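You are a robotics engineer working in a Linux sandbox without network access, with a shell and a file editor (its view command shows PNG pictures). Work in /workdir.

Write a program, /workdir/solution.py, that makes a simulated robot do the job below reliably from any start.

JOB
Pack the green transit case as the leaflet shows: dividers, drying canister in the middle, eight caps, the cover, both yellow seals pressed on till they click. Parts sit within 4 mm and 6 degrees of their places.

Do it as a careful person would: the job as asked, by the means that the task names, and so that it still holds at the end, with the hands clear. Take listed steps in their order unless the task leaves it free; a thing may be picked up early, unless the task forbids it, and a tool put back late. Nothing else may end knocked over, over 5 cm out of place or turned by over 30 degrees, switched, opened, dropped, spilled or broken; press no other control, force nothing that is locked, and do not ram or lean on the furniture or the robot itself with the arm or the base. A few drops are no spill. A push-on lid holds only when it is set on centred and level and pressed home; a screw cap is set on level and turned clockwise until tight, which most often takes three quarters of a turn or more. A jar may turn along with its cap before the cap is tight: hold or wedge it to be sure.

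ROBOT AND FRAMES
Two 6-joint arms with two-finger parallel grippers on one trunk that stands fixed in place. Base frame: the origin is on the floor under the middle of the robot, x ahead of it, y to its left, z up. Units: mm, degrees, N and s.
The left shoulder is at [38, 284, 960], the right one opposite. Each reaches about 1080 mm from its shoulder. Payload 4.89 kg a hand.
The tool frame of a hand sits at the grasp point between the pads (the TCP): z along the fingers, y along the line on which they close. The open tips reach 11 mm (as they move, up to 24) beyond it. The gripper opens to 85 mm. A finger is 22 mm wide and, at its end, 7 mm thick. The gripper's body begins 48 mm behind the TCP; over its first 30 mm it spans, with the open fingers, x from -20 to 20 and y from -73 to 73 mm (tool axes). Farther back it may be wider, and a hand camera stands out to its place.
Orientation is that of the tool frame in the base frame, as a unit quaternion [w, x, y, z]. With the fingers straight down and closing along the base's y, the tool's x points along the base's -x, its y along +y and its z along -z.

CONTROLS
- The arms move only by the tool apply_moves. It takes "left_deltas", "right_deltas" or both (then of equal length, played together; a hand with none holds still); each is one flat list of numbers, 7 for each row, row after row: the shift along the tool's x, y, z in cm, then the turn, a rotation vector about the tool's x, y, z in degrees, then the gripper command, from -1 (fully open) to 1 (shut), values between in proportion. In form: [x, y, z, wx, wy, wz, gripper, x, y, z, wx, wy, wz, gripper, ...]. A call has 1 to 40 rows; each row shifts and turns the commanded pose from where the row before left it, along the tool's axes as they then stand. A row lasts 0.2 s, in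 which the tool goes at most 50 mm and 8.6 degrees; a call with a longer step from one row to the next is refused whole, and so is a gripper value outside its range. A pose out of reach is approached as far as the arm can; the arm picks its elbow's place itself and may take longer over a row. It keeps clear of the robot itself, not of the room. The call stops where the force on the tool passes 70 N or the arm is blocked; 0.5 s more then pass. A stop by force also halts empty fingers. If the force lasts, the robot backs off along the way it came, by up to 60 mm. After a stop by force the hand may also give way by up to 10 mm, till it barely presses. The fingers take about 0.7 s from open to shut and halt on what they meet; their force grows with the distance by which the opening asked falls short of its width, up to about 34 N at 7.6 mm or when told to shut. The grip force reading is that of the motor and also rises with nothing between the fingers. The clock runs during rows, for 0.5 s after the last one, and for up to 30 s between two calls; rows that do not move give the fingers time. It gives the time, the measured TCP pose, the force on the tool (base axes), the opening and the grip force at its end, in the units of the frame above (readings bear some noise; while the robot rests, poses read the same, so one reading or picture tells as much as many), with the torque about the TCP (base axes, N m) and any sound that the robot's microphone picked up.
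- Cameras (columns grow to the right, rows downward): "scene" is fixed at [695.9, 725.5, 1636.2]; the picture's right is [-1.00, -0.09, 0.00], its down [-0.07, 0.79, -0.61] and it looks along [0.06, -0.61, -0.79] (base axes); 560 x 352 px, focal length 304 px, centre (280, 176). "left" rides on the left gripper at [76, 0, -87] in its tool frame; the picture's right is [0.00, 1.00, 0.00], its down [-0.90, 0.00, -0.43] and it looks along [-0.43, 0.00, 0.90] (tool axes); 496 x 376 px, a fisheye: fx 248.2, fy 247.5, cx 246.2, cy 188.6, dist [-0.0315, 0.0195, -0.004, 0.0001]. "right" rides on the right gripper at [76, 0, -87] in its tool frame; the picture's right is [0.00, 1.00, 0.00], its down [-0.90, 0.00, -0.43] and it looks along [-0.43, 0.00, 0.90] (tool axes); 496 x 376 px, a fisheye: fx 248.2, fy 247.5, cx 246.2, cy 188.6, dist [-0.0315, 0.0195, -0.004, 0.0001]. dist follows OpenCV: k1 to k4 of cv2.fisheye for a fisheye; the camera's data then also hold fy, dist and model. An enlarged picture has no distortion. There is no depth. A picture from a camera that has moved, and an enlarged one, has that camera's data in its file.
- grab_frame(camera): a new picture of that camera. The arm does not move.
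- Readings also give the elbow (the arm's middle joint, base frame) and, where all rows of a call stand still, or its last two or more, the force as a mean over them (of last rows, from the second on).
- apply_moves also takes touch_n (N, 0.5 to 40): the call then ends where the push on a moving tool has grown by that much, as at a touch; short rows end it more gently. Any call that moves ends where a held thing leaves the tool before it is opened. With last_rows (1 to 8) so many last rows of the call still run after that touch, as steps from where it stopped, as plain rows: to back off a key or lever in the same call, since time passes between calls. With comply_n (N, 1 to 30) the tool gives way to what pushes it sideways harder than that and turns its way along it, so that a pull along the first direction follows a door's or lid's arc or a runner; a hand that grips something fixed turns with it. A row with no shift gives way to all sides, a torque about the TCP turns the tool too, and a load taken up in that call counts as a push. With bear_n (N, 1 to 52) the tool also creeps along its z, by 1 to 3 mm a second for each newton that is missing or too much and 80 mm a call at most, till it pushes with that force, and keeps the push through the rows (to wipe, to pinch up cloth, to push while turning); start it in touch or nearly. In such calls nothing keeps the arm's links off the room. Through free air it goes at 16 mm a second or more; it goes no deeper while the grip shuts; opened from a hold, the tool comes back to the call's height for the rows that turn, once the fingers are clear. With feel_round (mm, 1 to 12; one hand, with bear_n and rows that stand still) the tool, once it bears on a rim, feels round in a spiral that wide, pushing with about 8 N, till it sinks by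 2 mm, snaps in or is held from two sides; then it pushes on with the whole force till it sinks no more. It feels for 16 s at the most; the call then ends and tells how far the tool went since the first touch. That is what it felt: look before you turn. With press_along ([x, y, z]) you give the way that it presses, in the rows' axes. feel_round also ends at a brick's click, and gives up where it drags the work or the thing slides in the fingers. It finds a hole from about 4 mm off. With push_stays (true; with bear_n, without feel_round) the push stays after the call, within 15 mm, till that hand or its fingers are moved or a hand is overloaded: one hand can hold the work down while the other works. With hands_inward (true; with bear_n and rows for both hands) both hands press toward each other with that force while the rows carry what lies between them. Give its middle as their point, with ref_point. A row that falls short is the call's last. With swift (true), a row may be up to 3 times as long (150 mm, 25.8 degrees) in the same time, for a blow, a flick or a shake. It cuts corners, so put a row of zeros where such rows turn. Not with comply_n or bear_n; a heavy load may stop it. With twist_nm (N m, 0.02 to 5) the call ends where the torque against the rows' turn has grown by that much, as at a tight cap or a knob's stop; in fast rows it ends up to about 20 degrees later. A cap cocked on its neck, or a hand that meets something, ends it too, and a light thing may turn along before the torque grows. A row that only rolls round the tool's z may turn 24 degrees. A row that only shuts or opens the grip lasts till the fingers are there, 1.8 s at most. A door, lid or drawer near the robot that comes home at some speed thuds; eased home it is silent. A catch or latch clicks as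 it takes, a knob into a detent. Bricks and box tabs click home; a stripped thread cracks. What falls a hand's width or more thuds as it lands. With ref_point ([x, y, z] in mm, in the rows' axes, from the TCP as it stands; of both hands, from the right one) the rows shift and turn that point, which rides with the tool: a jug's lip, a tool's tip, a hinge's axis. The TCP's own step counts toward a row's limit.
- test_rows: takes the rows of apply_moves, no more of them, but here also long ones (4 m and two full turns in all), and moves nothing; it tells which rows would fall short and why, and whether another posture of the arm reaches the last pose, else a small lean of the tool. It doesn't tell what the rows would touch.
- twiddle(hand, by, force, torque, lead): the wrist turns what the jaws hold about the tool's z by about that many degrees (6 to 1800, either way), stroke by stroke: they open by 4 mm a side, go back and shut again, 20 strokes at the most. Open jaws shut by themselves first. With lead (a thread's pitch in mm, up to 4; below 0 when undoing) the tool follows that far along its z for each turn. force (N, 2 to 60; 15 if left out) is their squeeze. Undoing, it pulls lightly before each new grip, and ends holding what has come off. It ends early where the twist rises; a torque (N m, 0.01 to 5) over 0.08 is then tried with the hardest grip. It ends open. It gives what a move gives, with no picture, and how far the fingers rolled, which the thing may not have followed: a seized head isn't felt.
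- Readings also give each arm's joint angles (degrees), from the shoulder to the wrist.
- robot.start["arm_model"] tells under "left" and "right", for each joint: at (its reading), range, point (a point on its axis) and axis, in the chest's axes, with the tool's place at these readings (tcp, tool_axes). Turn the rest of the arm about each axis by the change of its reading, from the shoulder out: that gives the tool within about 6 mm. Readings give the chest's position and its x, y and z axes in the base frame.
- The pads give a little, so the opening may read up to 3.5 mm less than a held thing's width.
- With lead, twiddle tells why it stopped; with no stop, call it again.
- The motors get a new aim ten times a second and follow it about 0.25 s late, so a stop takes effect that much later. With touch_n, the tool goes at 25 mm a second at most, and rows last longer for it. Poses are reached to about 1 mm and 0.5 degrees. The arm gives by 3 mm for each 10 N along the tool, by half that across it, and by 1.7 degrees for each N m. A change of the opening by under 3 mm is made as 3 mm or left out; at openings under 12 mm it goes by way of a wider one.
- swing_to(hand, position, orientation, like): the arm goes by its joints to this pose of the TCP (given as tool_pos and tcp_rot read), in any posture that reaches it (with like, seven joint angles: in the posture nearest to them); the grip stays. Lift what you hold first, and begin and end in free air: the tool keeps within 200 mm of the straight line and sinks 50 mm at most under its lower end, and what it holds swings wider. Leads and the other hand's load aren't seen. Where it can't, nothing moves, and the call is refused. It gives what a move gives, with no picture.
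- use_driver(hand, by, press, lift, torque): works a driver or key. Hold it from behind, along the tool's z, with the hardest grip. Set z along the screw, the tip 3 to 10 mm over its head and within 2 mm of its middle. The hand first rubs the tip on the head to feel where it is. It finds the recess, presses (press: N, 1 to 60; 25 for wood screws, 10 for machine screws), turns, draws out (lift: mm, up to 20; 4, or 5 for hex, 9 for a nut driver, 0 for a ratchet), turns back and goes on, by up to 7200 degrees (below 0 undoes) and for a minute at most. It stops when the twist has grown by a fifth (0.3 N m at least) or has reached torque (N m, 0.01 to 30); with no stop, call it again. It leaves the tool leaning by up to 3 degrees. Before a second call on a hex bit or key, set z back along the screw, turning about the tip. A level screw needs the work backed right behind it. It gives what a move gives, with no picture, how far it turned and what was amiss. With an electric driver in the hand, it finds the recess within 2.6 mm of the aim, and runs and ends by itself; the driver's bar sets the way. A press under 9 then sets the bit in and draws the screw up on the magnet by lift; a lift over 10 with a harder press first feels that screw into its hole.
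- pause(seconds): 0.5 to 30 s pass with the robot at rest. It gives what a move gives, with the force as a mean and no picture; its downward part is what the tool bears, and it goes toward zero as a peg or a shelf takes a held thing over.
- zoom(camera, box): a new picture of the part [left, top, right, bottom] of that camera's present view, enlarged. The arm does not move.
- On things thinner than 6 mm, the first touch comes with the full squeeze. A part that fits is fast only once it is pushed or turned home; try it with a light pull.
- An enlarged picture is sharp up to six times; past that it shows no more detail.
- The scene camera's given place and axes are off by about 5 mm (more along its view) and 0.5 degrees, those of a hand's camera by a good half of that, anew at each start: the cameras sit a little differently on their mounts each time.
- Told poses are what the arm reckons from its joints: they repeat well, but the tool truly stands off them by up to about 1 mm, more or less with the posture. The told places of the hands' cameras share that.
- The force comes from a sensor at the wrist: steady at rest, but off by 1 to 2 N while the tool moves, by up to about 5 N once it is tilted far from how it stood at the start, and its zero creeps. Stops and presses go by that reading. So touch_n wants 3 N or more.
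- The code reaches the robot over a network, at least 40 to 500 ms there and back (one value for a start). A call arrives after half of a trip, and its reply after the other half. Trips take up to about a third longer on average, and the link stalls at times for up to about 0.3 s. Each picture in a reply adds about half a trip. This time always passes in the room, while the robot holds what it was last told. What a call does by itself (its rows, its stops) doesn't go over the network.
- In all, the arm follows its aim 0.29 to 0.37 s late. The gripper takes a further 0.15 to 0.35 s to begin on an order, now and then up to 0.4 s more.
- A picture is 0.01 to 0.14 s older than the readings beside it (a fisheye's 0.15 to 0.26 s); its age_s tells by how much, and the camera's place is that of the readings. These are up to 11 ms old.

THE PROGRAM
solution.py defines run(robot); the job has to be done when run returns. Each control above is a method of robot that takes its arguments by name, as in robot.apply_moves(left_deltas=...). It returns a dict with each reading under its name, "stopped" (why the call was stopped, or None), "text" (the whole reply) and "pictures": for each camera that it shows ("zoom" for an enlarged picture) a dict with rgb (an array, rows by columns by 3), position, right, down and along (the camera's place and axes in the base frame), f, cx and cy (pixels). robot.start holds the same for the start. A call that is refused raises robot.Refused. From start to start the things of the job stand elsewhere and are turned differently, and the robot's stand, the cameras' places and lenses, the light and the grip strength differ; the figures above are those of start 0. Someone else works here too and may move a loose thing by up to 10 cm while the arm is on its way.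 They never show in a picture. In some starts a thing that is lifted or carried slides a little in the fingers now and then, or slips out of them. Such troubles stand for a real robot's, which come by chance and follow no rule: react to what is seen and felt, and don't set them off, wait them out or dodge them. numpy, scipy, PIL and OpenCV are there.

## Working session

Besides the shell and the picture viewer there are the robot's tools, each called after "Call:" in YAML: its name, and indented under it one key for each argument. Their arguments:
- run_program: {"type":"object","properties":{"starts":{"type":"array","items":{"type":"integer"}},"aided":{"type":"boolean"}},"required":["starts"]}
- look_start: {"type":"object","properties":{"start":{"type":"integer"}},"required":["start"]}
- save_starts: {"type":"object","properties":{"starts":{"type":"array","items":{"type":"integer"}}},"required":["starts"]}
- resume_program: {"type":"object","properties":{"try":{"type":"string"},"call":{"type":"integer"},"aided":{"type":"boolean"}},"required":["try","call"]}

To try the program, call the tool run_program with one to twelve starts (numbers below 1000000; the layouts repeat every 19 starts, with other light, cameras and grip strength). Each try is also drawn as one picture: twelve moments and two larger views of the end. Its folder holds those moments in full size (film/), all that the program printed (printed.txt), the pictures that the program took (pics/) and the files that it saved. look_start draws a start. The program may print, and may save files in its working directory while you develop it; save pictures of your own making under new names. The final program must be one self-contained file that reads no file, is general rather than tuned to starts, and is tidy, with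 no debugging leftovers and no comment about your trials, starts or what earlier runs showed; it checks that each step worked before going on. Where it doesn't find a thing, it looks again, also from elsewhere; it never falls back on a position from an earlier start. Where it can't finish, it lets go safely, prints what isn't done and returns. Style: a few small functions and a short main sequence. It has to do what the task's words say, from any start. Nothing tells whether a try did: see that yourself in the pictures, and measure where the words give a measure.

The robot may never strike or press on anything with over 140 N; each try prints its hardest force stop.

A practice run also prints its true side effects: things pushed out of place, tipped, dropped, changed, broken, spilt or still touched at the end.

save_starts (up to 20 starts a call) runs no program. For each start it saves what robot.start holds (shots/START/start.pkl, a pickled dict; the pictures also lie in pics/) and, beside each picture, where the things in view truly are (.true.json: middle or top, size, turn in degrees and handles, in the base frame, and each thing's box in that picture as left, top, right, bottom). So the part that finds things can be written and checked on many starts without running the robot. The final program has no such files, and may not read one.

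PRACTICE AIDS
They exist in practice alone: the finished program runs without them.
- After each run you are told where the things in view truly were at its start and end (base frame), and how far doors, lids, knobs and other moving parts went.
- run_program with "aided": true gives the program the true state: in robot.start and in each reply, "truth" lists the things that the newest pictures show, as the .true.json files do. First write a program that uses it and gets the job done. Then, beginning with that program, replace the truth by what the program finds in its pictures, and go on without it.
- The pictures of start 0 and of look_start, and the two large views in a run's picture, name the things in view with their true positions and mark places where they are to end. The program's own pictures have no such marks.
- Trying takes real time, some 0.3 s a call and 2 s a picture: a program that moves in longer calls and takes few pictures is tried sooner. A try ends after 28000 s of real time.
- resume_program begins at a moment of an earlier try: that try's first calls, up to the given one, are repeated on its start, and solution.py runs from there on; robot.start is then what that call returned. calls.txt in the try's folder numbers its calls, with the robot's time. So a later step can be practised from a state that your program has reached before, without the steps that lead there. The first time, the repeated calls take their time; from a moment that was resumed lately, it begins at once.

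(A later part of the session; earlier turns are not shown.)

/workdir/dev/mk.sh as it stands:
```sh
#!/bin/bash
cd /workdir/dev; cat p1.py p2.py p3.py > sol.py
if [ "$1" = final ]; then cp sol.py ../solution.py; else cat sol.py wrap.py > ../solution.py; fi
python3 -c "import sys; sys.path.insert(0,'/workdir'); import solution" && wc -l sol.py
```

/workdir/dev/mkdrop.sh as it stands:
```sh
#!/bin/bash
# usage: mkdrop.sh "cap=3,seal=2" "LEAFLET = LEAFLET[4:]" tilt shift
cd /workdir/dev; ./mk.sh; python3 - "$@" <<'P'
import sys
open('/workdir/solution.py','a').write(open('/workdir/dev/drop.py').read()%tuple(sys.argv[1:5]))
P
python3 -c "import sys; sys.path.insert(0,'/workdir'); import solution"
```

```bash
cd /workdir/dev; cat p3.py
```

```text
# ---------------------------------------------------------------- the job

class Packer:
    def __init__(self, robot):
        self.arms = [Arm(robot, "right"), Arm(robot, "left")]
        self.case = self.rack = None
        self.loose, self.packed = [], []    # the things on the bench; the steps of the leaflet that are done
        self.views, self.first_views = [], []
        self.lost = None                    # where the part that was last reached for had been

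    def contents(self):
        return [Thing(kind, self.case.place @ seat) for kind, seat in self.packed if self.case.kind is CASE or kind is SEAL]

    def things(self):
        return [self.case, self.rack, *self.contents(), *self.loose]

    def other(self, arm):
        return self.arms[arm is self.arms[0]]

    def holder(self):
        return next((arm for arm in self.arms if arm.load), None)

    def missing(self, kind):
        at_hand = [t.kind for t in self.loose] + [arm.load.kind for arm in self.arms if arm.load]
        return [k for k, _ in LEAFLET[len(self.packed):]].count(kind) - at_hand.count(kind)

    def clear_hands(self):
        """Park both arms; one that the other is in the way of goes second."""
        for arm in self.arms * 2:
            with suppress(Trouble):
                arm.park()

    # ------------------------------------------------------------ finding the things

    def survey(self, shift):
        """Picture the whole bench."""
        self.views = []
        self.clear_hands()
        for arm in self.arms:
            for y in (50, 260, 470):
                view = arm.look(np.array([790 + shift, -arm.inward * y, BENCH]), 460)
                if arm.load:
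                    view.clear = view.without(arm.load.kind.solids, arm.held().place)
                self.views.append(view)
            arm.park()

    def find_case(self):
        covered = self.case and (self.case.kind is CLOSED or self.holder() and self.holder().load.kind is COVER)
        kind, last = (self.case.kind, [self.case.place]) if self.case else (CASE, [])
        cases = best_fits(kind, last + standing(kind, self.views, [] if covered else find(COVER, self.views, []), 4), self.views)
        if not cases:
            raise Trouble("the case is not to be seen")
        if last and cases[0].place[:3, 0] @ last[0][:3, 0] < 0:
            cases[0].place = cases[0].place @ pose(turn=180 * UP)
        self.case = cases[0]

    def calibrate(self):
        """Work out how each camera sits on its hand, from pictures of the case taken all round."""
        for arm in self.arms:
            views = arm.look_round(self.case.middle()) + [v for v in self.views if v.arm is arm]
            for _ in range(2):
                self.case.place, quality = fit(CASE, self.case.place, views, [3, 3, 0, 0, 0, 3], calibrate=arm)
            if quality < 0.45:
                self.case = None
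                raise Trouble("the case does not look the same from all sides")

    def find_parts(self):
        """Find the parts as they were set out."""
        places = standing(RACK, self.views, [self.case], 2)
        racks = best_fits(FULL_RACK, [p @ pose(turn=a * UP) for p in places for a in ANY_TURN], self.views)
        if not racks:
            raise Trouble("the rack with the dividers is not to be seen")
        self.rack, self.first_views = Thing(RACK, racks[0].place), self.views
        self.loose = [Thing(kind, self.rack.place @ slot) for kind, slot in SLOTS]
        for kind in (COVER, CANISTER, CAP, SEAL):
            self.loose += find(kind, self.views, self.things(), self.missing(kind))

    def search(self, kind):
        """Find a part that has been moved or has fallen, looking closely at the likeliest places."""
        known = self.things()
        places = fallen(kind, self.views, self.first_views, known, 5) + standing(kind, self.views, known[:1] + known[2:], 5)
        guesses = sightings(kind, places, self.views, known)[:2]
        if self.lost and self.lost.kind is kind:
            guesses.insert(sum(quality > 0.55 for _, quality in guesses), (self.lost.place, None))
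        for guess, _ in guesses:
            views = self.arms[int(guess[1, 3] > 0)].look_round(moved(guess, kind.middle), low=kind is SEAL)
            places, scores = climb(kind, np.array([guess] * 4), views, (14, 10, 10, 7, 7, 5, 5, 3, 3, 2))
            places = [guess, *places, *(resting(kind, places[scores.argmax()]) if kind.round else [])]
            for place, quality in sightings(kind, places, views, known)[:1]:
                if quality > (0.45 if kind.round else 0.6):
                    self.loose.append(Thing(kind, right_way_up(kind, place, views)))
                    return

    def take_stock(self, attempt):
        self.survey(40 * np.sin(2 * attempt))
        self.find_case()
        if not self.rack:
            self.calibrate()
            self.find_parts()
        for kind in dict.fromkeys(kind for kind, _ in LEAFLET):
            for _ in range(self.missing(kind)):
                self.search(kind)

    # ------------------------------------------------------------ picking up

    def stopovers(self, kind):
        """Places for a round part on a free spot near both arms: standing, and lying in three directions."""
        spots = box(range(600, 860, 15), range(-360, 361, 15), (BENCH,))
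        lying = pose(kind.corners[:, 0].max() * UP, (0, -90, 0)) @ pose(-kind.middle)
        for rest in [pose(), *(pose(turn=a * UP) @ lying for a in (0, 75, -75))] if kind.round else []:
            patches = spots[:, None] + moved(rest, kind.halo[0][:60]) * [1.3, 1.3, 0]
            free = np.max([v.shows("bench", patches) for v in self.views], axis=0).min(1) > 0.5
            room = np.min([t.distance(patches + 10 * UP, filled=True).min(1) for t in self.things()], axis=0)
            merit = np.where(free & (room > 5), 5 * np.minimum(room, 60) - np.hypot(spots[:, 0] - 700, spots[:, 1]), -np.inf)
            if merit.max() > -np.inf:
                yield pose(spots[merit.argmax()]) @ rest

    def route(self, thing, seat):
        """The plan for the first leg of the easiest way to the seat, and whether that leg gets there."""
        places, others = [thing.place, seat], [t for t in self.things() if t is not thing]

        @lru_cache
        def leg(start, end):
            return plan(self.arms, Thing(thing.kind, places[start]), Thing(thing.kind, places[end]), others, self.views)

        def cost(stops):
            return max(map(lambda a, b: leg(a, b).cost, (0, *stops), (*stops, 1))) + 5 * len(stops)

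        best = ()
        if cost(best) > 12:
            places += self.stopovers(thing.kind)
        for count in (1, 2):
            if cost(best) > 12 * count:
                best = min([best, *permutations(range(2, len(places)), count)], key=cost)
        return leg(0, (*best, 1)[0]), not best

    def grasp(self, arm, thing, hold):
        """Go down to the part, correcting its place from the hand's camera, and shut the fingers on it."""
        kind, arm.opening = thing.kind, hold.width + GAP
        tool = thing.place @ hold.tool
        arm.travel(arm.aloft(tool @ pose(UP * min((CARRY + TIP - tool[2, 3]) / tool[2, 2], -60))))
        for back in (28, 0, None):
            thing.place, quality = fit(kind, thing.place, [arm.look()], [3, 3, 0, 0, 0, 2],
                                       pivot=pose(thing.middle()), others=self.things())
            if quality < 0.2:
                raise Trouble(f"the {kind.name} is not where it was")
            if back is not None:
                arm.go(thing.place @ hold.tool @ pose(-back * UP), touch_n=6)
                if apart(arm.tool, thing.place @ hold.tool) > back + 4:
                    raise Trouble(f"the hand touched something on its way down to the {kind.name}")
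        if hold.shut:
            arm.go(*(arm.tool @ pose(depth * UP) for depth in range(1, 10)), touch_n=3)
        arm.grip(hold.shut)
        if not -min(4.5, hold.width / 2) < arm.width - hold.width < 3:
            arm.grip(hold.width + GAP)
            raise Trouble(f"the fingers did not close on the {kind.name}")
        arm.load, arm.hold, arm.origin = Thing(kind, np.linalg.inv(arm.tool) @ thing.place), hold, thing.place

    def edge_plan(self, thing):
        """The plan for taking a fallen divider by its edges and holding it out to the other hand."""
        plans = [plan([arm], thing, Thing(thing.kind, arm.offering()), self.things(), self.views, by_the_edges())
                 for arm in self.arms]
        return min(plans, key=lambda p: p.cost)

    def make_room(self, thing):
        """Push a fallen divider along by its end, to where the fingers get at its edges."""
        floor, length = (RACK_TOP, 35) if thing.corners()[:, 2].min() > BENCH + 8 else (BENCH, 75)
        skin, things, shoves = moved(thing.place, thing.kind.skin[thing.kind.colour][0]), self.things(), []
        for along in unit(thing.place[:3, 0] * [[1, 1, 0], [-1, -1, 0]]):
            shifts = [s * along for s in range(10, length + 1, 5) if all(t.distance(skin + s * along).min() > -2 for t in things)]
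            for shift, arm, side, turn in product(shifts[-1:], self.arms, (0, 8, -8), (0, 180)):
                tip = thing.middle() - 85 * along + side * np.cross(UP, along)
                heading = np.degrees(np.arctan2(along[1], along[0])) + turn
                start = pose((*tip[:2], floor + 1.2 + TIP), heading * UP) @ pose(turn=(0, 180, 0))
                end = pose(shift + 8.5 * along) @ start
                cost = sum(awkwardness(arm, raised(tool, 4), 0, things) for tool in (start, end)) + abs(side) / 2
                shoves.append((cost - np.linalg.norm(shift), arm, start, end))
        cost, arm, start, end = min(shoves, key=lambda s: s[0], default=[np.inf] * 4)
        if cost < np.inf:
            self.other(arm).park()
            arm.shove(start, end)

    def hand_over(self, giver, seat):
        """Pass a divider that is held by its edges to the other hand, which takes it by its faces."""
        kind, taker = giver.load.kind, self.other(giver)
        _, place = easiest(giver, Thing(kind, giver.offering()), giver.hold, [])
        giver.travel(place @ np.linalg.inv(giver.load.place))
        way = plan([taker], giver.held(), Thing(kind, self.case.place @ seat), self.things(), ())
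        try:
            if not way.arm:
                raise Trouble(f"the other hand cannot take the {kind.name}")
            self.grasp(taker, Thing(kind, way.source), way.hold)
        except Trouble:
            taker.travel(taker.tool @ pose(-60 * UP))
            taker.park()
            giver.set_down(giver.origin)
            raise
        taker.origin, giver.load = giver.origin, None
        giver.grip(giver.hold.width + GAP)
        giver.travel(giver.tool @ pose(-60 * UP))
        giver.park()

    def fetch(self, kind, seat):
        """Pick up a part of this kind so that it can go into the seat, by way of a stopover if need be."""
        for _ in range(4):
            choice = [t for t in self.loose if t.kind is kind]
            if not choice:
                raise Trouble(f"no {kind.name} is to be seen")
            for thing in sorted(choice, key=lambda t: apart(t.place, self.case.place)):
                way, last = self.route(thing, self.case.place @ seat)
                if way.arm:
                    break
            self.loose.remove(thing)
            self.lost = thing
            if not way.arm and kind in (BROWN, WHITE):
                way = self.edge_plan(thing)
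                if not way.arm:
                    self.make_room(thing)
            if not way.arm:
                raise Trouble(f"no hand can take the {kind.name} to its place")
            self.other(way.arm).park()
            self.grasp(way.arm, Thing(kind, way.source), way.hold)
            if last:
                return
            way.arm.set_down(way.goal)
            self.loose.append(Thing(kind, way.goal))
        raise Trouble(f"the {kind.name} cannot be brought into a fitting grip")

    def set_aside(self, arm):
        """Stand a round part on a free spot, so that it can be looked at and gripped anew."""
        kind = arm.load.kind
        for stop in self.stopovers(kind):
            cost, place = easiest(arm, Thing(kind, stop), arm.hold, self.things())
            if cost < np.inf:
                self.lost = Thing(kind, place)
                self.other(arm).park()
                arm.set_down(place)
                return

    # ------------------------------------------------------------ putting in

    def watch(self, arm, place):
        """Bring the other hand's camera to where it sees the held part and the case from the side."""
        helper, kind = self.other(arm), arm.load.kind
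        point, body = place[:3, 3] + kind.mouth * UP, KDTree(arm.body())
        open_side, enough = (place[:3, 0], 1) if kind is SEAL else (place[:3, 1], 0.6)

        def merit(tool):
            way, sight = helper.line(helper.tool, tool)[::-3], moved(tool, EYE) - point
            room = min(body.query(moved(step, hand_points(85)[::4]))[0].min() for step in way)
            return (min(room, 90) + 3 * min(room, 50) + 70 * min(abs(unit(sight) @ open_side), enough)
                    - np.linalg.norm(sight) / 2)

        helper.opening = 85
        tools = [helper.viewing(point, distance, roll, 55, swing)
                 for distance, roll, swing in product((310, 400), (-110, 110), (0, -20, 20, -40, 40))]
        for tool in sorted(tools, key=merit, reverse=True)[:12:2]:
            with suppress(Trouble):
                helper.travel(tool)
                if not arm.hindered(raised(place, -10) @ np.linalg.inv(arm.load.place)):
                    break
            helper.park()
        arm.read(helper.reply)

    def measure(self, arm):
        """Update the places of the case and of the part in the hand, from both hands' cameras."""
        own, side, kind = arm.look(), self.other(arm).look(), arm.load.kind

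        def fit_case(views, slack=(2, 2, 0, 0, 0, 1.5)):
            return fit(self.case.kind, self.case.place, views, slack, others=[arm.held(), *self.contents()])

        def fit_load(views, slack=(3, 0.4, 3, 0.5, 4, 0.5), slide=np.eye(4)):
            pads = arm.tool @ pose(14 * UP)
            return fit(kind, pads @ slide @ np.linalg.inv(pads) @ arm.held().place, views, slack, pivot=pads)

        anchor = fit_load if kind is COVER else fit_case
        side.clear = side.without(fingers(arm.width), arm.tool, 1)
        side.told = anchor([own])[0] @ np.linalg.inv(anchor([side], (2, 2, 2, 0.3, 0.5, 0.5))[0]) @ side.told
        place, quality = fit_load([own, side])
        if quality < 0.45:
            slides = [pose(z * UP, (0, turn, 0)) for z in (0, 7) for turn in (0, -10, 10, -20, 20)]
            place, quality = max((fit_load([own, side], slide=slide) for slide in slides), key=lambda f: f[1])
        arm.load.place = np.linalg.inv(arm.tool) @ place
        place, case_quality = fit_case([own, side])
        if case_quality < 0.35:
            raise Trouble("the case is not where it was")
        self.case.place = place
        if quality < 0.2:
            raise Trouble(f"the {kind.name} has shifted in the hand")

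    def press(self, arm, thing):
        """Press the part home with the shut fingertips, a seal till it clicks. Tells whether it is home."""
        top, corner = moved(thing.place, 2 * thing.kind.middle), np.clip(-80 * arm.tool[2, 0], -11, 11)
        goals = [pose(top - moved(arm.tool, np.array([f * corner, 0, TIP]))) @ arm.tool for f in (1, 0.6, 0.2)]
        goal = max(goals, key=lambda g: min(self.case.distance(moved(g, hand_points(0))).min(), 6))
        arm.grip(0)
        gap = arm.lower(goal, thing.kind.mouth)
        for force in (28, 36, 44) if thing.kind is SEAL else (12,):
            if not arm.clicks and gap > -3:
                gap = arm.push(goal, force)
        arm.go(arm.aloft(arm.tool))
        return arm.clicks if thing.kind is SEAL else abs(gap) < 3

    def put(self, arm, kind, seat):
        """Put the part in the hand into its seat."""
        _, place = easiest(arm, Thing(kind, self.case.place @ seat), arm.hold, self.things())
        turned, arm.clicks = np.linalg.inv(self.case.place) @ place, 0

        def goal(shift=(0, 0, 0)):
            return self.case.place @ turned @ pose(shift) @ np.linalg.inv(arm.load.place)

        arm.travel(arm.aloft(goal()))
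        self.watch(arm, place)
        self.measure(arm)
        for shift in ((0, 0, 0), (1.3, 0, 0), (-1.3, 0, 0), (0, 1.3, 0), (0, -1.3, 0)):
            arm.go(raised(goal(), kind.mouth + 10))
            self.measure(arm)
            gap = arm.lower(goal(shift), kind.mouth)
            if gap > 9 and kind.round:
                gap = arm.push(goal(), 12, feel_round=4)
            if gap < 9 and apart(arm.tool, raised(goal(), gap)) < 6:
                break
        else:
            self.set_aside(arm)
            raise Trouble(f"the {kind.name} does not go into its place")
        arm.release()
        self.lost = Thing(kind, self.case.place @ seat)
        if (kind is SEAL or gap > 3) and not self.press(arm, self.lost):
            raise Trouble(f"the {kind.name} is not home")

    def pack(self, kind, seat):
        """Do one step of the leaflet, taking stock anew after any trouble."""
        for attempt in range(6):
            try:
                if attempt or not self.rack:
                    self.take_stock(attempt)
                if not self.holder():
                    self.fetch(kind, seat)
                if self.holder().hold.shut:
                    self.hand_over(self.holder(), seat)
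                self.put(self.holder(), kind, seat)
            except Trouble as trouble:
                print(f"Trying again: {trouble}.")
            else:
                self.packed.append((kind, seat))
                self.lost = None
                self.case.kind = CLOSED if kind in (COVER, SEAL) else CASE
                return True

    def leave(self):
        """Put back what is still in a hand and take the hands away."""
        self.clear_hands()
        if arm := self.holder():
            with suppress(Trouble):
                arm.set_down(arm.origin)
            self.clear_hands()


def run(robot):
    packer = Packer(robot)
    for kind, seat in LEAFLET:
        if not packer.pack(kind, seat):
            break
    packer.leave()
    left = [kind.name for kind, _ in LEAFLET[len(packer.packed):]]
    print("Not packed: " + ", ".join(left) if left else "The case is packed and sealed.")
```

```bash
cd /workdir/dev; cat wrap.py drop.py; ./mkdrop.sh "brown=2,white=2" "LEAFLET = LEAFLET[:4]" 6 8
```

```text
# ======================= DEV ONLY
import warnings; warnings.simplefilter('ignore')
import pickle, time, traceback, sys, functools
np.set_printoptions(precision=1, suppress=True, linewidth=200)
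LOG = []; STATE = dict(n=0, t=0, truth=[], pics=0)
def log(*a): LOG.append('%d t%.0f ' % (STATE['n'], STATE['t']) + ' '.join(str(x) for x in a))
def show(T): return np.r_[T[:3, 3], Rotation.from_matrix(T[:3, :3]).as_euler('xyz', degrees=True)]
NAME = {CASE: 'transit case', CLOSED: 'transit case', COVER: 'transit case cover', BROWN: 'brown divider', WHITE: 'white divider', CAP: 'white-banded cap', CANISTER: 'drying canister', SEAL: 'yellow seal'}
def vs_truth(kind, place):
    c = moved(place, kind.middle); L = [t for t in STATE['truth'] if t['name'] == NAME.get(kind)]
    if not L: return ''
    t = min(L, key=lambda t: np.linalg.norm(np.array(t['centre']) - c))
    d = c - t['centre']
    if kind in (CASE, CLOSED): d[2] = 0
    return 'err %s yaw %s tilt %s' % (d, t['yaw'], t['tilt'])
class Spy:
    def __init__(s, r): s.r = r; s.start = r.start; s.Refused = r.Refused; STATE['truth'] = r.start.get('truth', [])
    def __getattr__(s, name):
        def f(**k):
            r = getattr(s.r, name)(**k); STATE['n'] += 1; STATE['t'] = r.get('t', STATE['t'])
            if r.get('truth'): STATE['truth'] = r['truth']
            if name == 'test_rows' and 'short' in r['text']: log('TEST', r['text'][:100])
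            if name == 'apply_moves':
                side = 'left' if 'left_deltas' in k else 'right'
                o = {a: b for a, b in k.items() if 'deltas' not in a and a != 'press_along'}
                extra = [w for w in r['text'].replace('\n', '. ').split('. ') if any(x in w for x in ('sound', 'click', 'thud', 'short', 'reach', 'heard', 'slid', 'felt', 'left the'))]
                if o or r['stopped'] or extra:
                    log('   ', side[0], o, np.array(r[side + '_tool_pos']), 'F', np.array(r[side + '_contact_force']), 'M', r[side + '_torque'], 'w', r[side + '_width'], (r['stopped'] or '')[:70], extra or '')
            return r
        return f
VIEWS = []; FITS = []
_vi = View.__init__
def vi(self, picture, arm, *a, **k):
    _vi(self, picture, arm, *a, **k); self.id = len(VIEWS)
    VIEWS.append(dict(n=STATE['n'], pic=picture, side=arm.side, tool=arm.tool, width=arm.width, truth=STATE['truth']))
View.__init__ = vi
_fit = fit
def fit(kind, place, views, slack, *a, **k):
    T, q = _fit(kind, place, views, slack, *a, **k)
    FITS.append(dict(n=STATE['n'], kind=[n for n, v in globals().items() if v is kind][0], start=place, end=T, q=q, slack=slack, a=a, pivot=k.get('pivot'),
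                     views=[(v.id, v.told, v.arm.mount) for v in views], hiders=[([n for n, v in globals().items() if v is t.kind][0], t.place) for t in k.get('others', ()) if t.kind in NAME or t.kind is RACK]))
    if len(views) < 5 or k.get('calibrate'):
        log('  fit#%d' % (len(FITS) - 1), kind.name, [v.id for v in views], 'q%.2f' % q, 'd', show(np.linalg.inv(place) @ T), 'yaw%.1f' % show(T)[5], vs_truth(kind, T))
    return T, q
_plan = plan
def plan(arms, thing, target, *a, **k):
    r = _plan(arms, thing, target, *a, **k)
    if r.arm: log('PLAN', thing.kind.name, show(thing.place), r.arm.side, 'tilt', round(np.degrees(np.arctan2(r.hold.tool[0, 2], -r.hold.tool[2, 2]))), 'w', r.hold.width, 'roll', round(r.arm.roll(r.source @ r.hold.tool)), round(r.arm.roll(r.goal @ r.hold.tool)), 'to', r.goal[:3, 3], 'cost %.1f' % r.cost)
    else: log('NOPLAN', thing.kind.name, show(thing.place), show(target.place))
    return r
for _n in ('lower', 'push'):
    def _w(self, *a, _f=getattr(Arm, _n), _n=_n, **k):
        g = _f(self, *a, **k); log('  ' + _n.upper(), 'gap %.1f' % g); return g
    setattr(Arm, _n, _w)
_search = Packer.search
def search(self, kind):
    log('SEARCH', kind.name, 'truth', [(t['centre'], t['yaw'], t['tilt']) for t in STATE['truth'] if t['name'] == NAME[kind]])
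    n = len(self.loose); _search(self, kind)
    log('SEARCH', 'found ' + str(show(self.loose[-1].place)) + vs_truth(kind, self.loose[-1].place) if len(self.loose) > n else 'failed')
Packer.search = search
_ti = Trouble.__init__
def ti(self, *a): _ti(self, *a); log('TROUBLE', *a)
Trouble.__init__ = ti
_ts = Packer.take_stock
def ts(self, *a, **k):
    try: return _ts(self, *a, **k)
    finally:
        for t in self.loose: log(' stock', t.kind.name, show(t.place), vs_truth(t.kind, t.place))
Packer.take_stock = ts
_grip = Arm.grip
def grip(self, o):
    _grip(self, o); log('  grip', o, 'w', self.width, 'F', np.array(self.reply[self.side + '_contact_force']))
Arm.grip = grip
_run = run
def run(robot):
    t0 = time.process_time()
    try: _run(Spy(robot))
    except Exception: log(traceback.format_exc()); print(traceback.format_exc()[-300:])
    finally:
        log('cpu', round(time.process_time() - t0))
        open('log.txt', 'w').write('\n'.join(LOG) + '\n'); pickle.dump(dict(views=VIEWS, fits=FITS), open('data.pkl', 'wb'))


# ======================= DEV ONLY: forced drops
DROPS = dict(%s)
%s
_fetch = Packer.fetch
def fetch(self, kind, seat):
    _fetch(self, kind, seat)
    arm = self.holder(); step = len(self.packed); done = self.__dict__.setdefault('dropped', set())
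    if step not in done and DROPS.get(kind.name.split()[0], 0) > 0:
        done.add(step); DROPS[kind.name.split()[0]] -= 1
        rnd = np.random.default_rng(int(abs(arm.tool[:3, 3]).sum() * 1000))
        up = arm.aloft(arm.tool); lift = rnd.uniform(0.35, 1.0) * (up[2, 3] - arm.tool[2, 3])
        tilt = rnd.normal(size=3) * [1, 1, 0] * %s
        top = arm.aloft(arm.tool @ pose(turn=tilt)); top[2, 3] = arm.tool[2, 3] + lift
        arm.go(raised(arm.tool, 0.7 * lift), top)
        log('DROP', kind.name, 'lift', round(lift), 'tilt', tilt)
        arm.load = None; arm.opening = arm.hold.width + 10
        arm.go(pose(np.r_[rnd.normal(size=2) * %s, 15]) @ arm.tool)
        raise Trouble('forced drop')
Packer.fetch = fetch
1100 sol.py
```

Call:
run_program:
  starts: [2,4,5]
  aided: true

```text
start 2: the program ran to its end; ended at 961 s after 289 calls; force stops 0; side effects: none; picture: runs/020_start2/film.png
truly, at the start (base frame, mm): transit case middle [856.0, -99.0, 775.0], turned -92.0 degrees; brown divider middle [708.0, 125.0, 767.0], turned -90.0 degrees; brown divider middle [752.0, 125.0, 767.0], turned -90.0 degrees; white divider middle [797.0, 125.0, 767.0], turned -90.0 degrees; white divider middle [842.0, 125.0, 767.0], turned -90.0 degrees; white-banded cap middle [646.0, -283.0, 779.0], turned -32.0 degrees; white-banded cap middle [723.0, -85.0, 779.0], turned 36.0 degrees; white-banded cap middle [852.0, -476.0, 779.0], turned 81.0 degrees; white-banded cap middle [719.0, -509.0, 779.0], turned 112.0 degrees; white-banded cap middle [740.0, -402.0, 779.0], turned -17.0 degrees; white-banded cap middle [994.0, -429.0, 779.0], turned -178.0 degrees; white-banded cap middle [1015.0, -18.0, 779.0], turned -113.0 degrees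; white-banded cap middle [907.0, -260.0, 785.0], turned -174.0 degrees; drying canister middle [1017.0, -219.0, 778.0], turned 149.0 degrees; transit case cover middle [844.0, 354.0, 770.0], turned -60.0 degrees; yellow seal middle [911.0, -418.0, 749.0], turned -10.0 degrees
truly, at the end (base frame, mm): transit case middle [856.0, -99.0, 775.0], turned -92.0 degrees; brown divider middle [664.0, 44.0, 741.0], turned -93.0 degrees; brown divider middle [834.0, -98.0, 769.0], turned -92.0 degrees; white divider middle [797.0, 125.0, 767.0], turned -90.0 degrees; white divider middle [842.0, 125.0, 767.0], turned -90.0 degrees; white-banded cap middle [646.0, -283.0, 779.0], turned -32.0 degrees; white-banded cap middle [723.0, -85.0, 779.0], turned 36.0 degrees; white-banded cap middle [852.0, -476.0, 779.0], turned 81.0 degrees; white-banded cap middle [719.0, -509.0, 779.0], turned 112.0 degrees; white-banded cap middle [740.0, -402.0, 779.0], turned -17.0 degrees; white-banded cap middle [994.0, -429.0, 779.0], turned -178.0 degrees; white-banded cap middle [1015.0, -18.0, 779.0], turned -113.0 degrees; white-banded cap middle [907.0, -260.0, 785.0], turned -174.0 degrees; drying canister middle [1017.0, -219.0, 778.0], turned 149.0 degrees; transit case cover middle [844.0, 354.0, 770.0], turned -60.0 degrees; yellow seal middle [911.0, -418.0, 749.0], turned -10.0 degrees
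Trying again: forced drop.
Trying again: forced drop.
Trying again: no hand can take the brown divider to its place.
Trying again: the brown divider is not where it was.
Trying again: the brown divider is not where it was.
Trying again: the brown divider is not where it was.
Trying again: the brown divider is not where it was.
Not packed: brown divider, white divider, white divider

start 4: the program ran to its end; ended at 1039 s after 341 calls; force stops 0; side effects: none; picture: runs/020_start4/film.png
truly, at the start (base frame, mm): transit case middle [892.0, -47.0, 775.0], turned -88.0 degrees; brown divider middle [757.0, 175.0, 767.0], turned -90.0 degrees; brown divider middle [802.0, 175.0, 767.0], turned -90.0 degrees; white divider middle [847.0, 175.0, 767.0], turned -90.0 degrees; white divider middle [892.0, 175.0, 767.0], turned -90.0 degrees; white-banded cap middle [750.0, -126.0, 779.0], turned 53.0 degrees; white-banded cap middle [757.0, -418.0, 779.0], turned 134.0 degrees; white-banded cap middle [867.0, -379.0, 779.0], turned 17.0 degrees; white-banded cap middle [946.0, -357.0, 779.0], turned 114.0 degrees; white-banded cap middle [892.0, -208.0, 785.0], turned -90.0 degrees; white-banded cap middle [1056.0, -250.0, 779.0], turned 166.0 degrees; white-banded cap middle [972.0, 100.0, 779.0], turned 89.0 degrees; white-banded cap middle [1029.0, -96.0, 779.0], turned -90.0 degrees; drying canister middle [859.0, -491.0, 778.0], turned 7.0 degrees; transit case cover middle [944.0, 407.0, 770.0], turned -177.0 degrees; yellow seal middle [747.0, -46.0, 749.0], turned 115.0 degrees
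truly, at the end (base frame, mm): transit case middle [892.0, -47.0, 775.0], turned -88.0 degrees; brown divider middle [914.0, -47.0, 769.0], turned 92.0 degrees; brown divider middle [869.0, -48.0, 769.0], turned -88.0 degrees; white divider middle [892.0, -70.0, 769.0], turned -178.0 degrees; white divider middle [891.0, -25.0, 769.0], turned 2.0 degrees; white-banded cap middle [750.0, -126.0, 779.0], turned 53.0 degrees; white-banded cap middle [757.0, -418.0, 779.0], turned 134.0 degrees; white-banded cap middle [867.0, -379.0, 779.0], turned 17.0 degrees; white-banded cap middle [946.0, -357.0, 779.0], turned 114.0 degrees; white-banded cap middle [892.0, -208.0, 785.0], turned -90.0 degrees; white-banded cap middle [1056.0, -250.0, 779.0], turned 166.0 degrees; white-banded cap middle [972.0, 100.0, 779.0], turned 89.0 degrees; white-banded cap middle [1029.0, -96.0, 779.0], turned -90.0 degrees; drying canister middle [859.0, -491.0, 778.0], turned 7.0 degrees; transit case cover middle [944.0, 407.0, 770.0], turned -177.0 degrees; yellow seal middle [747.0, -46.0, 749.0], turned 115.0 degrees
Trying again: forced drop.
Trying again: forced drop.
Trying again: the fingers did not close on the brown divider.
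Trying again: the brown divider is not where it was.
Trying again: forced drop.
Trying again: forced drop.
The case is packed and sealed.

start 5: the program ran to its end; ended at 1307 s after 455 calls; force stops 0; side effects: none; picture: runs/020_start5/film.png
truly, at the start (base frame, mm): transit case middle [849.0, -86.0, 775.0], turned -83.0 degrees; brown divider middle [707.0, 125.0, 767.0], turned -90.0 degrees; brown divider middle [752.0, 125.0, 767.0], turned -90.0 degrees; white divider middle [797.0, 125.0, 767.0], turned -90.0 degrees; white divider middle [842.0, 125.0, 767.0], turned -90.0 degrees; white-banded cap middle [658.0, -260.0, 779.0], turned 18.0 degrees; white-banded cap middle [714.0, -414.0, 779.0], turned 30.0 degrees; white-banded cap middle [720.0, -33.0, 779.0], turned 62.0 degrees; white-banded cap middle [977.0, -371.0, 779.0], turned 145.0 degrees; white-banded cap middle [842.0, -259.0, 785.0], turned -90.0 degrees; white-banded cap middle [851.0, -421.0, 779.0], turned -75.0 degrees; white-banded cap middle [965.0, -286.0, 779.0], turned 107.0 degrees; white-banded cap middle [984.0, -75.0, 779.0], turned -55.0 degrees; drying canister middle [916.0, -479.0, 778.0], turned -104.0 degrees; transit case cover middle [816.0, 306.0, 770.0], turned -175.0 degrees; yellow seal middle [723.0, 29.0, 749.0], turned 91.0 degrees
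truly, at the end (base frame, mm): transit case middle [849.0, -86.0, 775.0], turned -83.0 degrees; brown divider middle [827.0, -88.0, 769.0], turned 96.0 degrees; brown divider middle [872.0, -82.0, 769.0], turned -83.0 degrees; white divider middle [764.0, 118.0, 757.0], turned -93.0 degrees; white divider middle [847.0, -62.0, 769.0], turned 7.0 degrees; white-banded cap middle [658.0, -260.0, 779.0], turned 18.0 degrees; white-banded cap middle [714.0, -414.0, 779.0], turned 30.0 degrees; white-banded cap middle [720.0, -33.0, 779.0], turned 62.0 degrees; white-banded cap middle [977.0, -371.0, 779.0], turned 145.0 degrees; white-banded cap middle [842.0, -259.0, 785.0], turned -90.0 degrees; white-banded cap middle [851.0, -421.0, 779.0], turned -75.0 degrees; white-banded cap middle [965.0, -286.0, 779.0], turned 107.0 degrees; white-banded cap middle [984.0, -75.0, 779.0], turned -55.0 degrees; drying canister middle [916.0, -479.0, 778.0], turned -104.0 degrees; transit case cover middle [816.0, 306.0, 770.0], turned -175.0 degrees; yellow seal middle [723.0, 29.0, 749.0], turned 91.0 degrees
Trying again: forced drop.
Trying again: no hand can take the brown divider to its place.
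Trying again: forced drop.
Trying again: forced drop.
Trying again: forced drop.
Trying again: no white divider is to be seen.
Trying again: no white divider is to be seen.
Trying again: no white divider is to be seen.
Trying again: no white divider is to be seen.
Trying again: no white divider is to be seen.
Not packed: white divider
```

```bash
cd /workdir/runs; for s in 2; do echo == $s; grep -v "^[0-9]* t[0-9]*  stock [cs]" 020_start$s/log.txt | awk '/DROP/{f=1} f' | grep -v "stock c\|stock seal" | cut -c1-210 | head -120; done
```

```text
== 2
42 t138 DROP brown divider lift 44 tilt [ 3.3  2.  -0. ]
43 t139 TROUBLE forced drop
58 t176 SEARCH brown divider truth [([708.0, 125.0, 767.0], -90.0, 0), ([759.0, 123.0, 779.0], -91.0, 0)]
67 t226   fit#90 brown divider [23, 24, 25, 26] q0.94 d [11.6 -0.3 -8.5 -0.7 16.1  1.3] yaw-91.2 err [-0.3  0.5 -0.1] yaw -91.0 tilt 0
67 t226   fit#91 brown divider [23, 24, 25, 26] q0.79 d [  8.2  -2.9 -11.3  -7.4  21.7   2. ] yaw-91.4 err [-0.3  4.7  0.2] yaw -91.0 tilt 0
67 t226   fit#92 brown divider [23, 24, 25, 26] q0.74 d [ 3.7 -2.9 -6.7 -7.9 17.9  0.5] yaw-91.3 err [-0.  13.5  0.1] yaw -91.0 tilt 0
67 t226   fit#93 brown divider [23, 24, 25, 26] q0.90 d [15.7  0.  -4.2 -3.  12.1  1.6] yaw-91.3 err [-0.2  0.9 -0.1] yaw -91.0 tilt 0
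67 t226   fit#94 brown divider [23, 24, 25, 26] q0.77 d [ 5.8 -0.2 -7.6 -4.8 19.1  0.1] yaw-91.3 err [-0.2  7.4  0.1] yaw -91.0 tilt 0
67 t226 SEARCH found [758.8 123.6 755.9   0.1   0.2 -91.2]err [-0.3  0.5 -0.1] yaw -91.0 tilt 0
67 t226  stock brown divider [707.4 125.6 744.    0.    0.  -89.9] err [-0.6  0.6  0. ] yaw -90.0 tilt 0
67 t226  stock white divider [797.4 125.7 744.    0.    0.  -89.9] err [0.4 0.7 0. ] yaw -90.0 tilt 0
67 t226  stock white divider [842.4 125.8 744.    0.    0.  -89.9] err [0.4 0.8 0. ] yaw -90.0 tilt 0
67 t226  stock brown divider [758.8 123.6 755.9   0.1   0.2 -91.2] err [-0.3  0.5 -0.1] yaw -91.0 tilt 0
67 t226 PLAN brown divider [758.8 123.6 755.9   0.1   0.2 -91.2] right tilt 8 w 3 roll -61 -77 to [833.4 -97.  746. ] cost 13.1
69 t233   fit#95 brown divider [27] q0.85 d [ 0.3  0.5 -0.  -0.   0.  -0.1] yaw88.7 err [-0.7  0.8 -0.1] yaw -91.0 tilt 0
70 t238     r {'touch_n': 6} [758.5 117.7 833.1] F [1.1 0.3 0.1] M [-0.06, 0.14, 0.03] w 16.5  
71 t238   fit#96 brown divider [28] q0.97 d [ 0.1 -0.1 -0.  -0.   0.  -0.1] yaw88.6 err [-0.6  0.9 -0.1] yaw -91.0 tilt 0
72 t241     r {'touch_n': 6} [758.  122.2 805. ] F [1.  0.2 0.1] M [-0.04, 0.15, 0.02] w 16.5  
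73 t241   fit#97 brown divider [29] q0.97 d [-0.  0.  0.  0. -0.  0.] yaw88.6 err [-0.7  0.9 -0.1] yaw -91.0 tilt 0
74 t243   grip 0 w 2.8 F [0.9 0.1 0.2]
79 t251   fit#98 case [30] q0.96 d [ 0.3 -0.   0.   0.   0.  -0. ] yaw88.3 err [-0.1  1.6  0. ] yaw -92.0 tilt 0
79 t251   fit#99 case [31] q0.84 d [-0.2 -0.6 -0.4  0.4 -0.1 -0.1] yaw88.2 err [0.6 1.  0. ] yaw -92.0 tilt 0
79 t251   fit#100 brown divider [30, 31] q0.91 d [ 0.8 -0.3 -0.4 -0.1  0.3  0.3] yaw88.5 err [-0.9  2.2 -0.5] yaw -92.0 tilt 1
79 t251   fit#101 case [30, 31] q0.92 d [ 0.3 -0.   0.   0.   0.  -0. ] yaw88.3 err [-0.1  1.6  0. ] yaw -92.0 tilt 0
82 t255   fit#102 case [32] q0.98 d [-0.5 -0.2  0.   0.   0.  -0.1] yaw88.2 err [0.1 1.1 0. ] yaw -92.0 tilt 0
82 t255   fit#103 case [33] q0.88 d [-0.5 -0.7 -0.1  0.1 -0.1 -0. ] yaw88.2 err [0.7 1.  0. ] yaw -92.0 tilt 0
82 t255   fit#104 brown divider [32, 33] q0.93 d [-0.4 -0.1  0.4  0.1 -0.2 -0. ] yaw88.6 err [-0.5  1.4  0.1] yaw -92.0 tilt 0
82 t255   fit#105 case [32, 33] q0.96 d [-0.5 -0.2  0.   0.   0.  -0. ] yaw88.2 err [0.1 1.1 0. ] yaw -92.0 tilt 0
83 t262     r {'touch_n': 4} [833.1 -98.4 794.9] F [ 0.7 -0.1  2.4] M [-0.1, 0.13, 0.01] w 2.8  
83 t262   LOWER gap -0.1
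84 t264   grip 16.0 w 16.0 F [1.2 0.3 0.1]
85 t267 PLAN brown divider [707.4 125.6 744.    0.    0.  -89.9] right tilt 0 w 3 roll 121 -76 to [878.6 -98.6 746. ] cost 16.9
88 t278   fit#106 brown divider [34] q0.95 d [-0.6 -0.7  0.   0.   0.   0.2] yaw-89.7 err [-1.2  1.1  0. ] yaw -90.0 tilt 0
89 t282     r {'touch_n': 6} [705.9 125.7 820.7] F [ 0.4  0.  -0.1] M [-0.01, 0.08, 0.01] w 16.0  
90 t282   fit#107 brown divider [35] q0.86 d [ 0.1  0.4  0.   0.   0.  -0.3] yaw-90.0 err [-0.8  1.   0. ] yaw -90.0 tilt 0
91 t285     r {'touch_n': 6} [707.3 126.8 792. ] F [ 0.1 -0.1 -0.2] M [0.02, 0.03, 0.0] w 16.0  
92 t285   fit#108 brown divider [36] q0.96 d [-0.2  0.1  0.   0.   0.   0.2] yaw-89.9 err [-0.7  1.2  0. ] yaw -90.0 tilt 0
93 t288   grip 0 w 2.8 F [ 0.2  0.  -0.2]
94 t290 DROP brown divider lift 113 tilt [-1.1 -4.3 -0. ]
95 t292 TROUBLE forced drop
110 t328 SEARCH brown divider truth [([679.0, 118.0, 752.0], -90.0, 117), ([834.0, -98.0, 769.0], -92.0, 0)]
119 t376   fit#128 brown divider [43, 44, 45, 46] q0.95 d [ 0.2 -1.9  2.1  1.2 -0.  -0.8] yaw-89.8 err [-0.1  0.8 -0.3] yaw -90.0 tilt 117
119 t376   fit#129 brown divider [43, 44, 45, 46] q0.95 d [ 2.1 -4.6  1.9 -5.1 -0.6  0.7] yaw-89.8 err [-0.1  0.8 -0.3] yaw -90.0 tilt 117
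119 t376   fit#130 brown divider [43, 44, 45, 46] q0.95 d [ 1.7 -7.8  3.7 -2.4  2.8  4.5] yaw-89.8 err [-0.1  0.8 -0.3] yaw -90.0 tilt 117
119 t376   fit#131 brown divider [43, 44, 45, 46] q0.95 d [ 1.4 -1.7  2.9  2.9  3.   2.3] yaw-89.8 err [-0.1  0.8 -0.3] yaw -90.0 tilt 117
119 t376   fit#132 brown divider [43, 44, 45, 46] q0.95 d [ 1.2 -1.1  3.1  0.6  3.   0.3] yaw-89.8 err [-0.1  0.8 -0.3] yaw -90.0 tilt 117
119 t376 SEARCH found [699.1 118.8 762.8 118.8   0.5 -89.8]err [-0.1  0.8 -0.3] yaw -90.0 tilt 117
119 t376  stock white divider [797.4 125.7 744.    0.    0.  -89.9] err [0.4 0.7 0. ] yaw -90.0 tilt 0
119 t376  stock white divider [842.4 125.8 744.    0.    0.  -89.9] err [0.4 0.8 0. ] yaw -90.0 tilt 0
119 t376  stock brown divider [699.1 118.8 762.8 118.8   0.5 -89.8] err [-0.1  0.8 -0.3] yaw -90.0 tilt 117
119 t376 NOPLAN brown divider [699.1 118.8 762.8 118.8   0.5 -89.8] [878.3 -97.9 746.    0.    0.   88.3]
119 t376 NOPLAN brown divider [699.1 118.8 762.8 118.8   0.5 -89.8] [640.   0. 950. -45.   0.   0.]
119 t376 NOPLAN brown divider [699.1 118.8 762.8 118.8   0.5 -89.8] [640.   0. 950.  45.   0.   0.]
122 t388     r {'touch_n': 5} [670.8 204.4 766. ] F [0.2 0.4 0.1] M [-0.05, 0.03, 0.0] w 0.0  
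123 t393     r {'touch_n': 8} [670.7 119.6 765.2] F [ 0.5  0.1 -0.1] M [-0.01, 0.09, 0.0] w 0.0  
124 t395 TROUBLE no hand can take the brown divider to its place
139 t430 SEARCH brown divider truth [([666.0, 43.0, 741.0], -91.0, 90), ([834.0, -98.0, 769.0], -92.0, 0)]
148 t485   fit#152 brown divider [53, 54, 55, 56] q0.95 d [-0.2 -2.8 -0.1 -4.6  0.5  0. ] yaw-90.2 err [0.4 0.4 1.3] yaw -91.0 tilt 90
148 t485   fit#153 brown divider [53, 54, 55, 56] q0.95 d [  1.1  -9.4   2.1 -14.4   1.7  -1.3] yaw-90.2 err [0.4 0.4 1.3] yaw -91.0 tilt 90
148 t485   fit#154 brown divider [53, 54, 55, 56] q0.95 d [-4.4 -2.7  0.9 -1.5  1.6 -2.7] yaw-90.2 err [0.4 0.4 1.3] yaw -91.0 tilt 90
148 t485   fit#155 brown divider [53, 54, 55, 56] q0.95 d [ 3.2 -2.2  0.4 -0.3  4.1 -2.3] yaw-90.2 err [0.4 0.4 1.4] yaw -91.0 tilt 90
148 t485   fit#156 brown divider [53, 54, 55, 56] q0.95 d [ 2.9 -2.9  0.7 -0.9  2.4 -2.2] yaw-90.2 err [0.4 0.4 1.3] yaw -91.0 tilt 90
148 t485 SEARCH found [689.4  43.3 741.   86.7   1.2 -90.2]err [0.4 0.4 1.3] yaw -91.0 tilt 90
148 t485  stock white divider [797.4 125.7 744.    0.    0.  -89.9] err [0.4 0.7 0. ] yaw -90.0 tilt 0
148 t485  stock white divider [842.4 125.8 744.    0.    0.  -89.9] err [0.4 0.8 0. ] yaw -90.0 tilt 0
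148 t485  stock brown divider [689.4  43.3 741.   86.7   1.2 -90.2] err [0.4 0.4 1.3] yaw -91.0 tilt 90
148 t485 NOPLAN brown divider [689.4  43.3 741.   86.7   1.2 -90.2] [878.5 -98.3 746.    0.    0.   88.2]
148 t485 PLAN brown divider [689.4  43.3 741.   86.7   1.2 -90.2] right tilt -29 w 46 roll -68 17 to [640.   0. 950.] cost 17.2
148 t485 PLAN brown divider [689.4  43.3 741.   86.7   1.2 -90.2] left tilt 29 w 46 roll 65 -14 to [640.   0. 950.] cost 16.8
150 t492   fit#157 brown divider [57] q0.93 d [ 0.5  0.  -0.2  0.  -0.6 -0. ] yaw-90.8 err [0.6 0.1 1.3] yaw -91.0 tilt 90
151 t498     l {'touch_n': 6} [667.9 -15.3 791.4] F [0.8 0.  0.5] M [-0.03, 0.08, -0.01] w 59.1  
152 t498   fit#158 brown divider [58] q0.89 d [ 0.7  0.1 -0.6 -0.   0.   0. ] yaw-90.8 err [ 1.2 -0.6  1.3] yaw -91.0 tilt 90
153 t501     l {'touch_n': 6} [667.7 -15.2 762.8] F [0.9 0.3 0.7] M [-0.07, 0.09, 0.01] w 59.1  
154 t501   fit#159 brown divider [59] q0.90 d [-0.6  0.  -0.3  0.  -0.1 -0. ] yaw-90.9 err [1.5 0.  1.3] yaw -91.0 tilt 90
155 t503     l {'touch_n': 3} [667.9 -14.9 761.8] F [0.5 0.8 1.6] M [-0.12, 0.09, 0.03] w 59.1 stopped in row 4 (left hand): the force on the tool changed by as much 
156 t505   grip 42 w 42.8 F [1.8 0.6 4.2]
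157 t510 PLAN brown divider [639.5   0.8 948.1  44.9   0.3  -0.3] right tilt 0 w 3 roll 12 -76 to [878.5 -98.3 746. ] cost 2.2
159 t514   fit#160 brown divider [60] q0.00 d [ 0. -0. -0.  0.  0.  0.] yaw-0.3 err [-26.5 -58.4 223.4] yaw -91.0 tilt 90
159 t514 TROUBLE the brown divider is not where it was
163 t534     l {'touch_n': 4} [669.  -15.5 764.6] F [ 0.8 -0.1  1.7] M [-0.02, 0.11, 0.01] w 42.3 stopped in row 19 (left hand): the force on the tool changed by as muc 
163 t534   LOWER gap 3.3
164 t535   grip 59.0 w 59.1 F [ 0.7 -0.2  0.9]
180 t574 SEARCH brown divider truth [([666.0, 43.0, 741.0], -91.0, 90), ([834.0, -98.0, 769.0], -92.0, 0)]
189 t623   fit#180 brown divider [67, 68, 69, 70] q0.94 d [ 0.  -4.5  0.4 -6.3  0.3 -2.2] yaw-90.7 err [-0.   0.5  1.9] yaw -91.0 tilt 90
189 t623   fit#181 brown divider [67, 68, 69, 70] q0.94 d [ 3.1 -2.9  1.1 -5.   3.3 -0.5] yaw-90.7 err [-0.   0.6  1.9] yaw -91.0 tilt 90
189 t623   fit#182 brown divider [67, 68, 69, 70] q0.94 d [ 2.4 -5.9  0.3 -6.3  3.6 -0.7] yaw-90.7 err [-0.   0.6  1.9] yaw -91.0 tilt 90
189 t623   fit#183 brown divider [67, 68, 69, 70] q0.94 d [-5.1 -2.1 -0.8  6.2  2.5 -2.6] yaw-90.7 err [-0.   0.5  1.9] yaw -91.0 tilt 90
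189 t623   fit#184 brown divider [67, 68, 69, 70] q0.94 d [ 4.4 -1.3 -0.9  4.2  1.3 -1.8] yaw-90.7 err [-0.   0.6  1.9] yaw -91.0 tilt 90
189 t623 SEARCH found [688.9  43.3 741.3  86.    1.4 -90.7]err [-0.   0.6  1.9] yaw -91.0 tilt 90
189 t623  stock white divider [797.4 125.7 744.    0.    0.  -89.9] err [0.4 0.7 0. ] yaw -90.0 tilt 0
189 t623  stock white divider [842.4 125.8 744.    0.    0.  -89.9] err [0.4 0.8 0. ] yaw -90.0 tilt 0
189 t623  stock brown divider [688.9  43.3 741.3  86.    1.4 -90.7] err [-0.   0.6  1.9] yaw -91.0 tilt 90
189 t623 NOPLAN brown divider [688.9  43.3 741.3  86.    1.4 -90.7] [878.4 -98.3 746.    0.    0.   88.3]
189 t623 PLAN brown divider [688.9  43.3 741.3  86.    1.4 -90.7] right tilt -29 w 46 roll -67 17 to [640.   0. 950.] cost 18.7
189 t623 PLAN brown divider [688.9  43.3 741.3  86.    1.4 -90.7] left tilt 29 w 46 roll 66 -14 to [640.   0. 950.] cost 18.3
191 t629   fit#185 brown divider [71] q0.91 d [ 0.7  0.  -0.5  0.  -0.6 -0. ] yaw-91.3 err [0.4 0.1 1.9] yaw -91.0 tilt 90
192 t635     l {'touch_n': 6} [668.3 -15.4 791.5] F [0.8 0.4 0.8] M [-0.07, 0.06, 0.05] w 59.1  
193 t635   fit#186 brown divider [72] q0.86 d [ 0.7  0.1 -0.6  0.  -0.1 -0. ] yaw-91.4 err [ 1.  -0.5  1.9] yaw -91.0 tilt 90
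194 t638     l {'touch_n': 6} [666.8 -15.2 763.4] F [0.5 0.4 0.6] M [-0.08, 0.05, 0.0] w 59.1  
195 t638   fit#187 brown divider [73] q0.84 d [-0.6  0.  -0.3  0.  -0.2 -0. ] yaw-91.5 err [1.3 0.1 1.9] yaw -91.0 tilt 90
196 t641     l {'touch_n': 3} [666.8 -15.1 762.4] F [0.5 0.5 1.9] M [-0.08, 0.06, 0.02] w 59.1 stopped in row 5 (left hand): the force on the tool changed by as much 
197 t642   grip 42 w 42.8 F [2.1 0.9 4. ]
198 t647 PLAN brown divider [640.1   0.6 948.   44.9   0.4  -0.4] right tilt 0 w 3 roll 12 -76 to [878.4 -98.3 746. ] cost 2.2
200 t652   fit#188 brown divider [74] q0.00 d [ 0.  0.  0. -0.  0. -0.] yaw-0.4 err [-24.9 -58.7 223.3] yaw -92.0 tilt 90
200 t652 TROUBLE the brown divider is not where it was
204 t671     l {'touch_n': 4} [668.8 -15.2 764.7] F [-0.2  0.9  1.5] M [-0.12, -0.03, 0.03] w 42.3 stopped in row 18 (left hand): the force on the tool changed by as muc 
204 t671   LOWER gap 3.2
205 t673   grip 59.0 w 59.1 F [0.3 0.6 0.5]
221 t712 SEARCH brown divider truth [([665.0, 43.0, 741.0], -92.0, 90), ([834.0, -98.0, 769.0], -92.0, 0)]
230 t766   fit#208 brown divider [81, 82, 83, 84] q0.93 d [-0.3 -3.4  0.2 -6.6  0.5 -0.2] yaw-91.3 err [0.5 0.8 1.2] yaw -92.0 tilt 90
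230 t766   fit#209 brown divider [81, 82, 83, 84] q0.94 d [-3.1 -4.  -0.5  2.8  0.4  1.6] yaw-91.3 err [0.5 0.8 1.2] yaw -92.0 tilt 90
230 t766   fit#210 brown divider [81, 82, 83, 84] q0.93 d [ 3.3 -3.4  1.  -4.5  2.9 -0.4] yaw-91.3 err [0.5 0.8 1.2] yaw -92.0 tilt 90
230 t766   fit#211 brown divider [81, 82, 83, 84] q0.94 d [ 4.  -1.7  1.   0.3  2.5 -0.2] yaw-91.3 err [0.5 0.8 1.2] yaw -92.0 tilt 90
230 t766   fit#212 brown divider [81, 82, 83, 84] q0.94 d [ 4.1 -2.6 -1.2  6.7  2.1 -2.1] yaw-91.3 err [0.5 0.8 1.2] yaw -92.0 tilt 90
230 t766 SEARCH found [688.5  43.3 740.7  86.2   1.  -91.3]err [0.5 0.8 1.2] yaw -92.0 tilt 90
230 t766  stock white divider [797.4 125.7 744.    0.    0.  -89.9] err [0.4 0.7 0. ] yaw -90.0 tilt 0
230 t766  stock white divider [842.4 125.8 744.    0.    0.  -89.9] err [0.4 0.8 0. ] yaw -90.0 tilt 0
230 t766  stock brown divider [688.5  43.3 740.7  86.2   1.  -91.3] err [0.5 0.8 1.2] yaw -92.0 tilt 90
230 t766 NOPLAN brown divider [688.5  43.3 740.7  86.2   1.  -91.3] [878.3 -98.2 746.    0.    0.   88.3]
230 t766 PLAN brown divider [688.5  43.3 740.7  86.2   1.  -91.3] right tilt -29 w 46 roll -66 17 to [640.   0. 950.] cost 23.3
```

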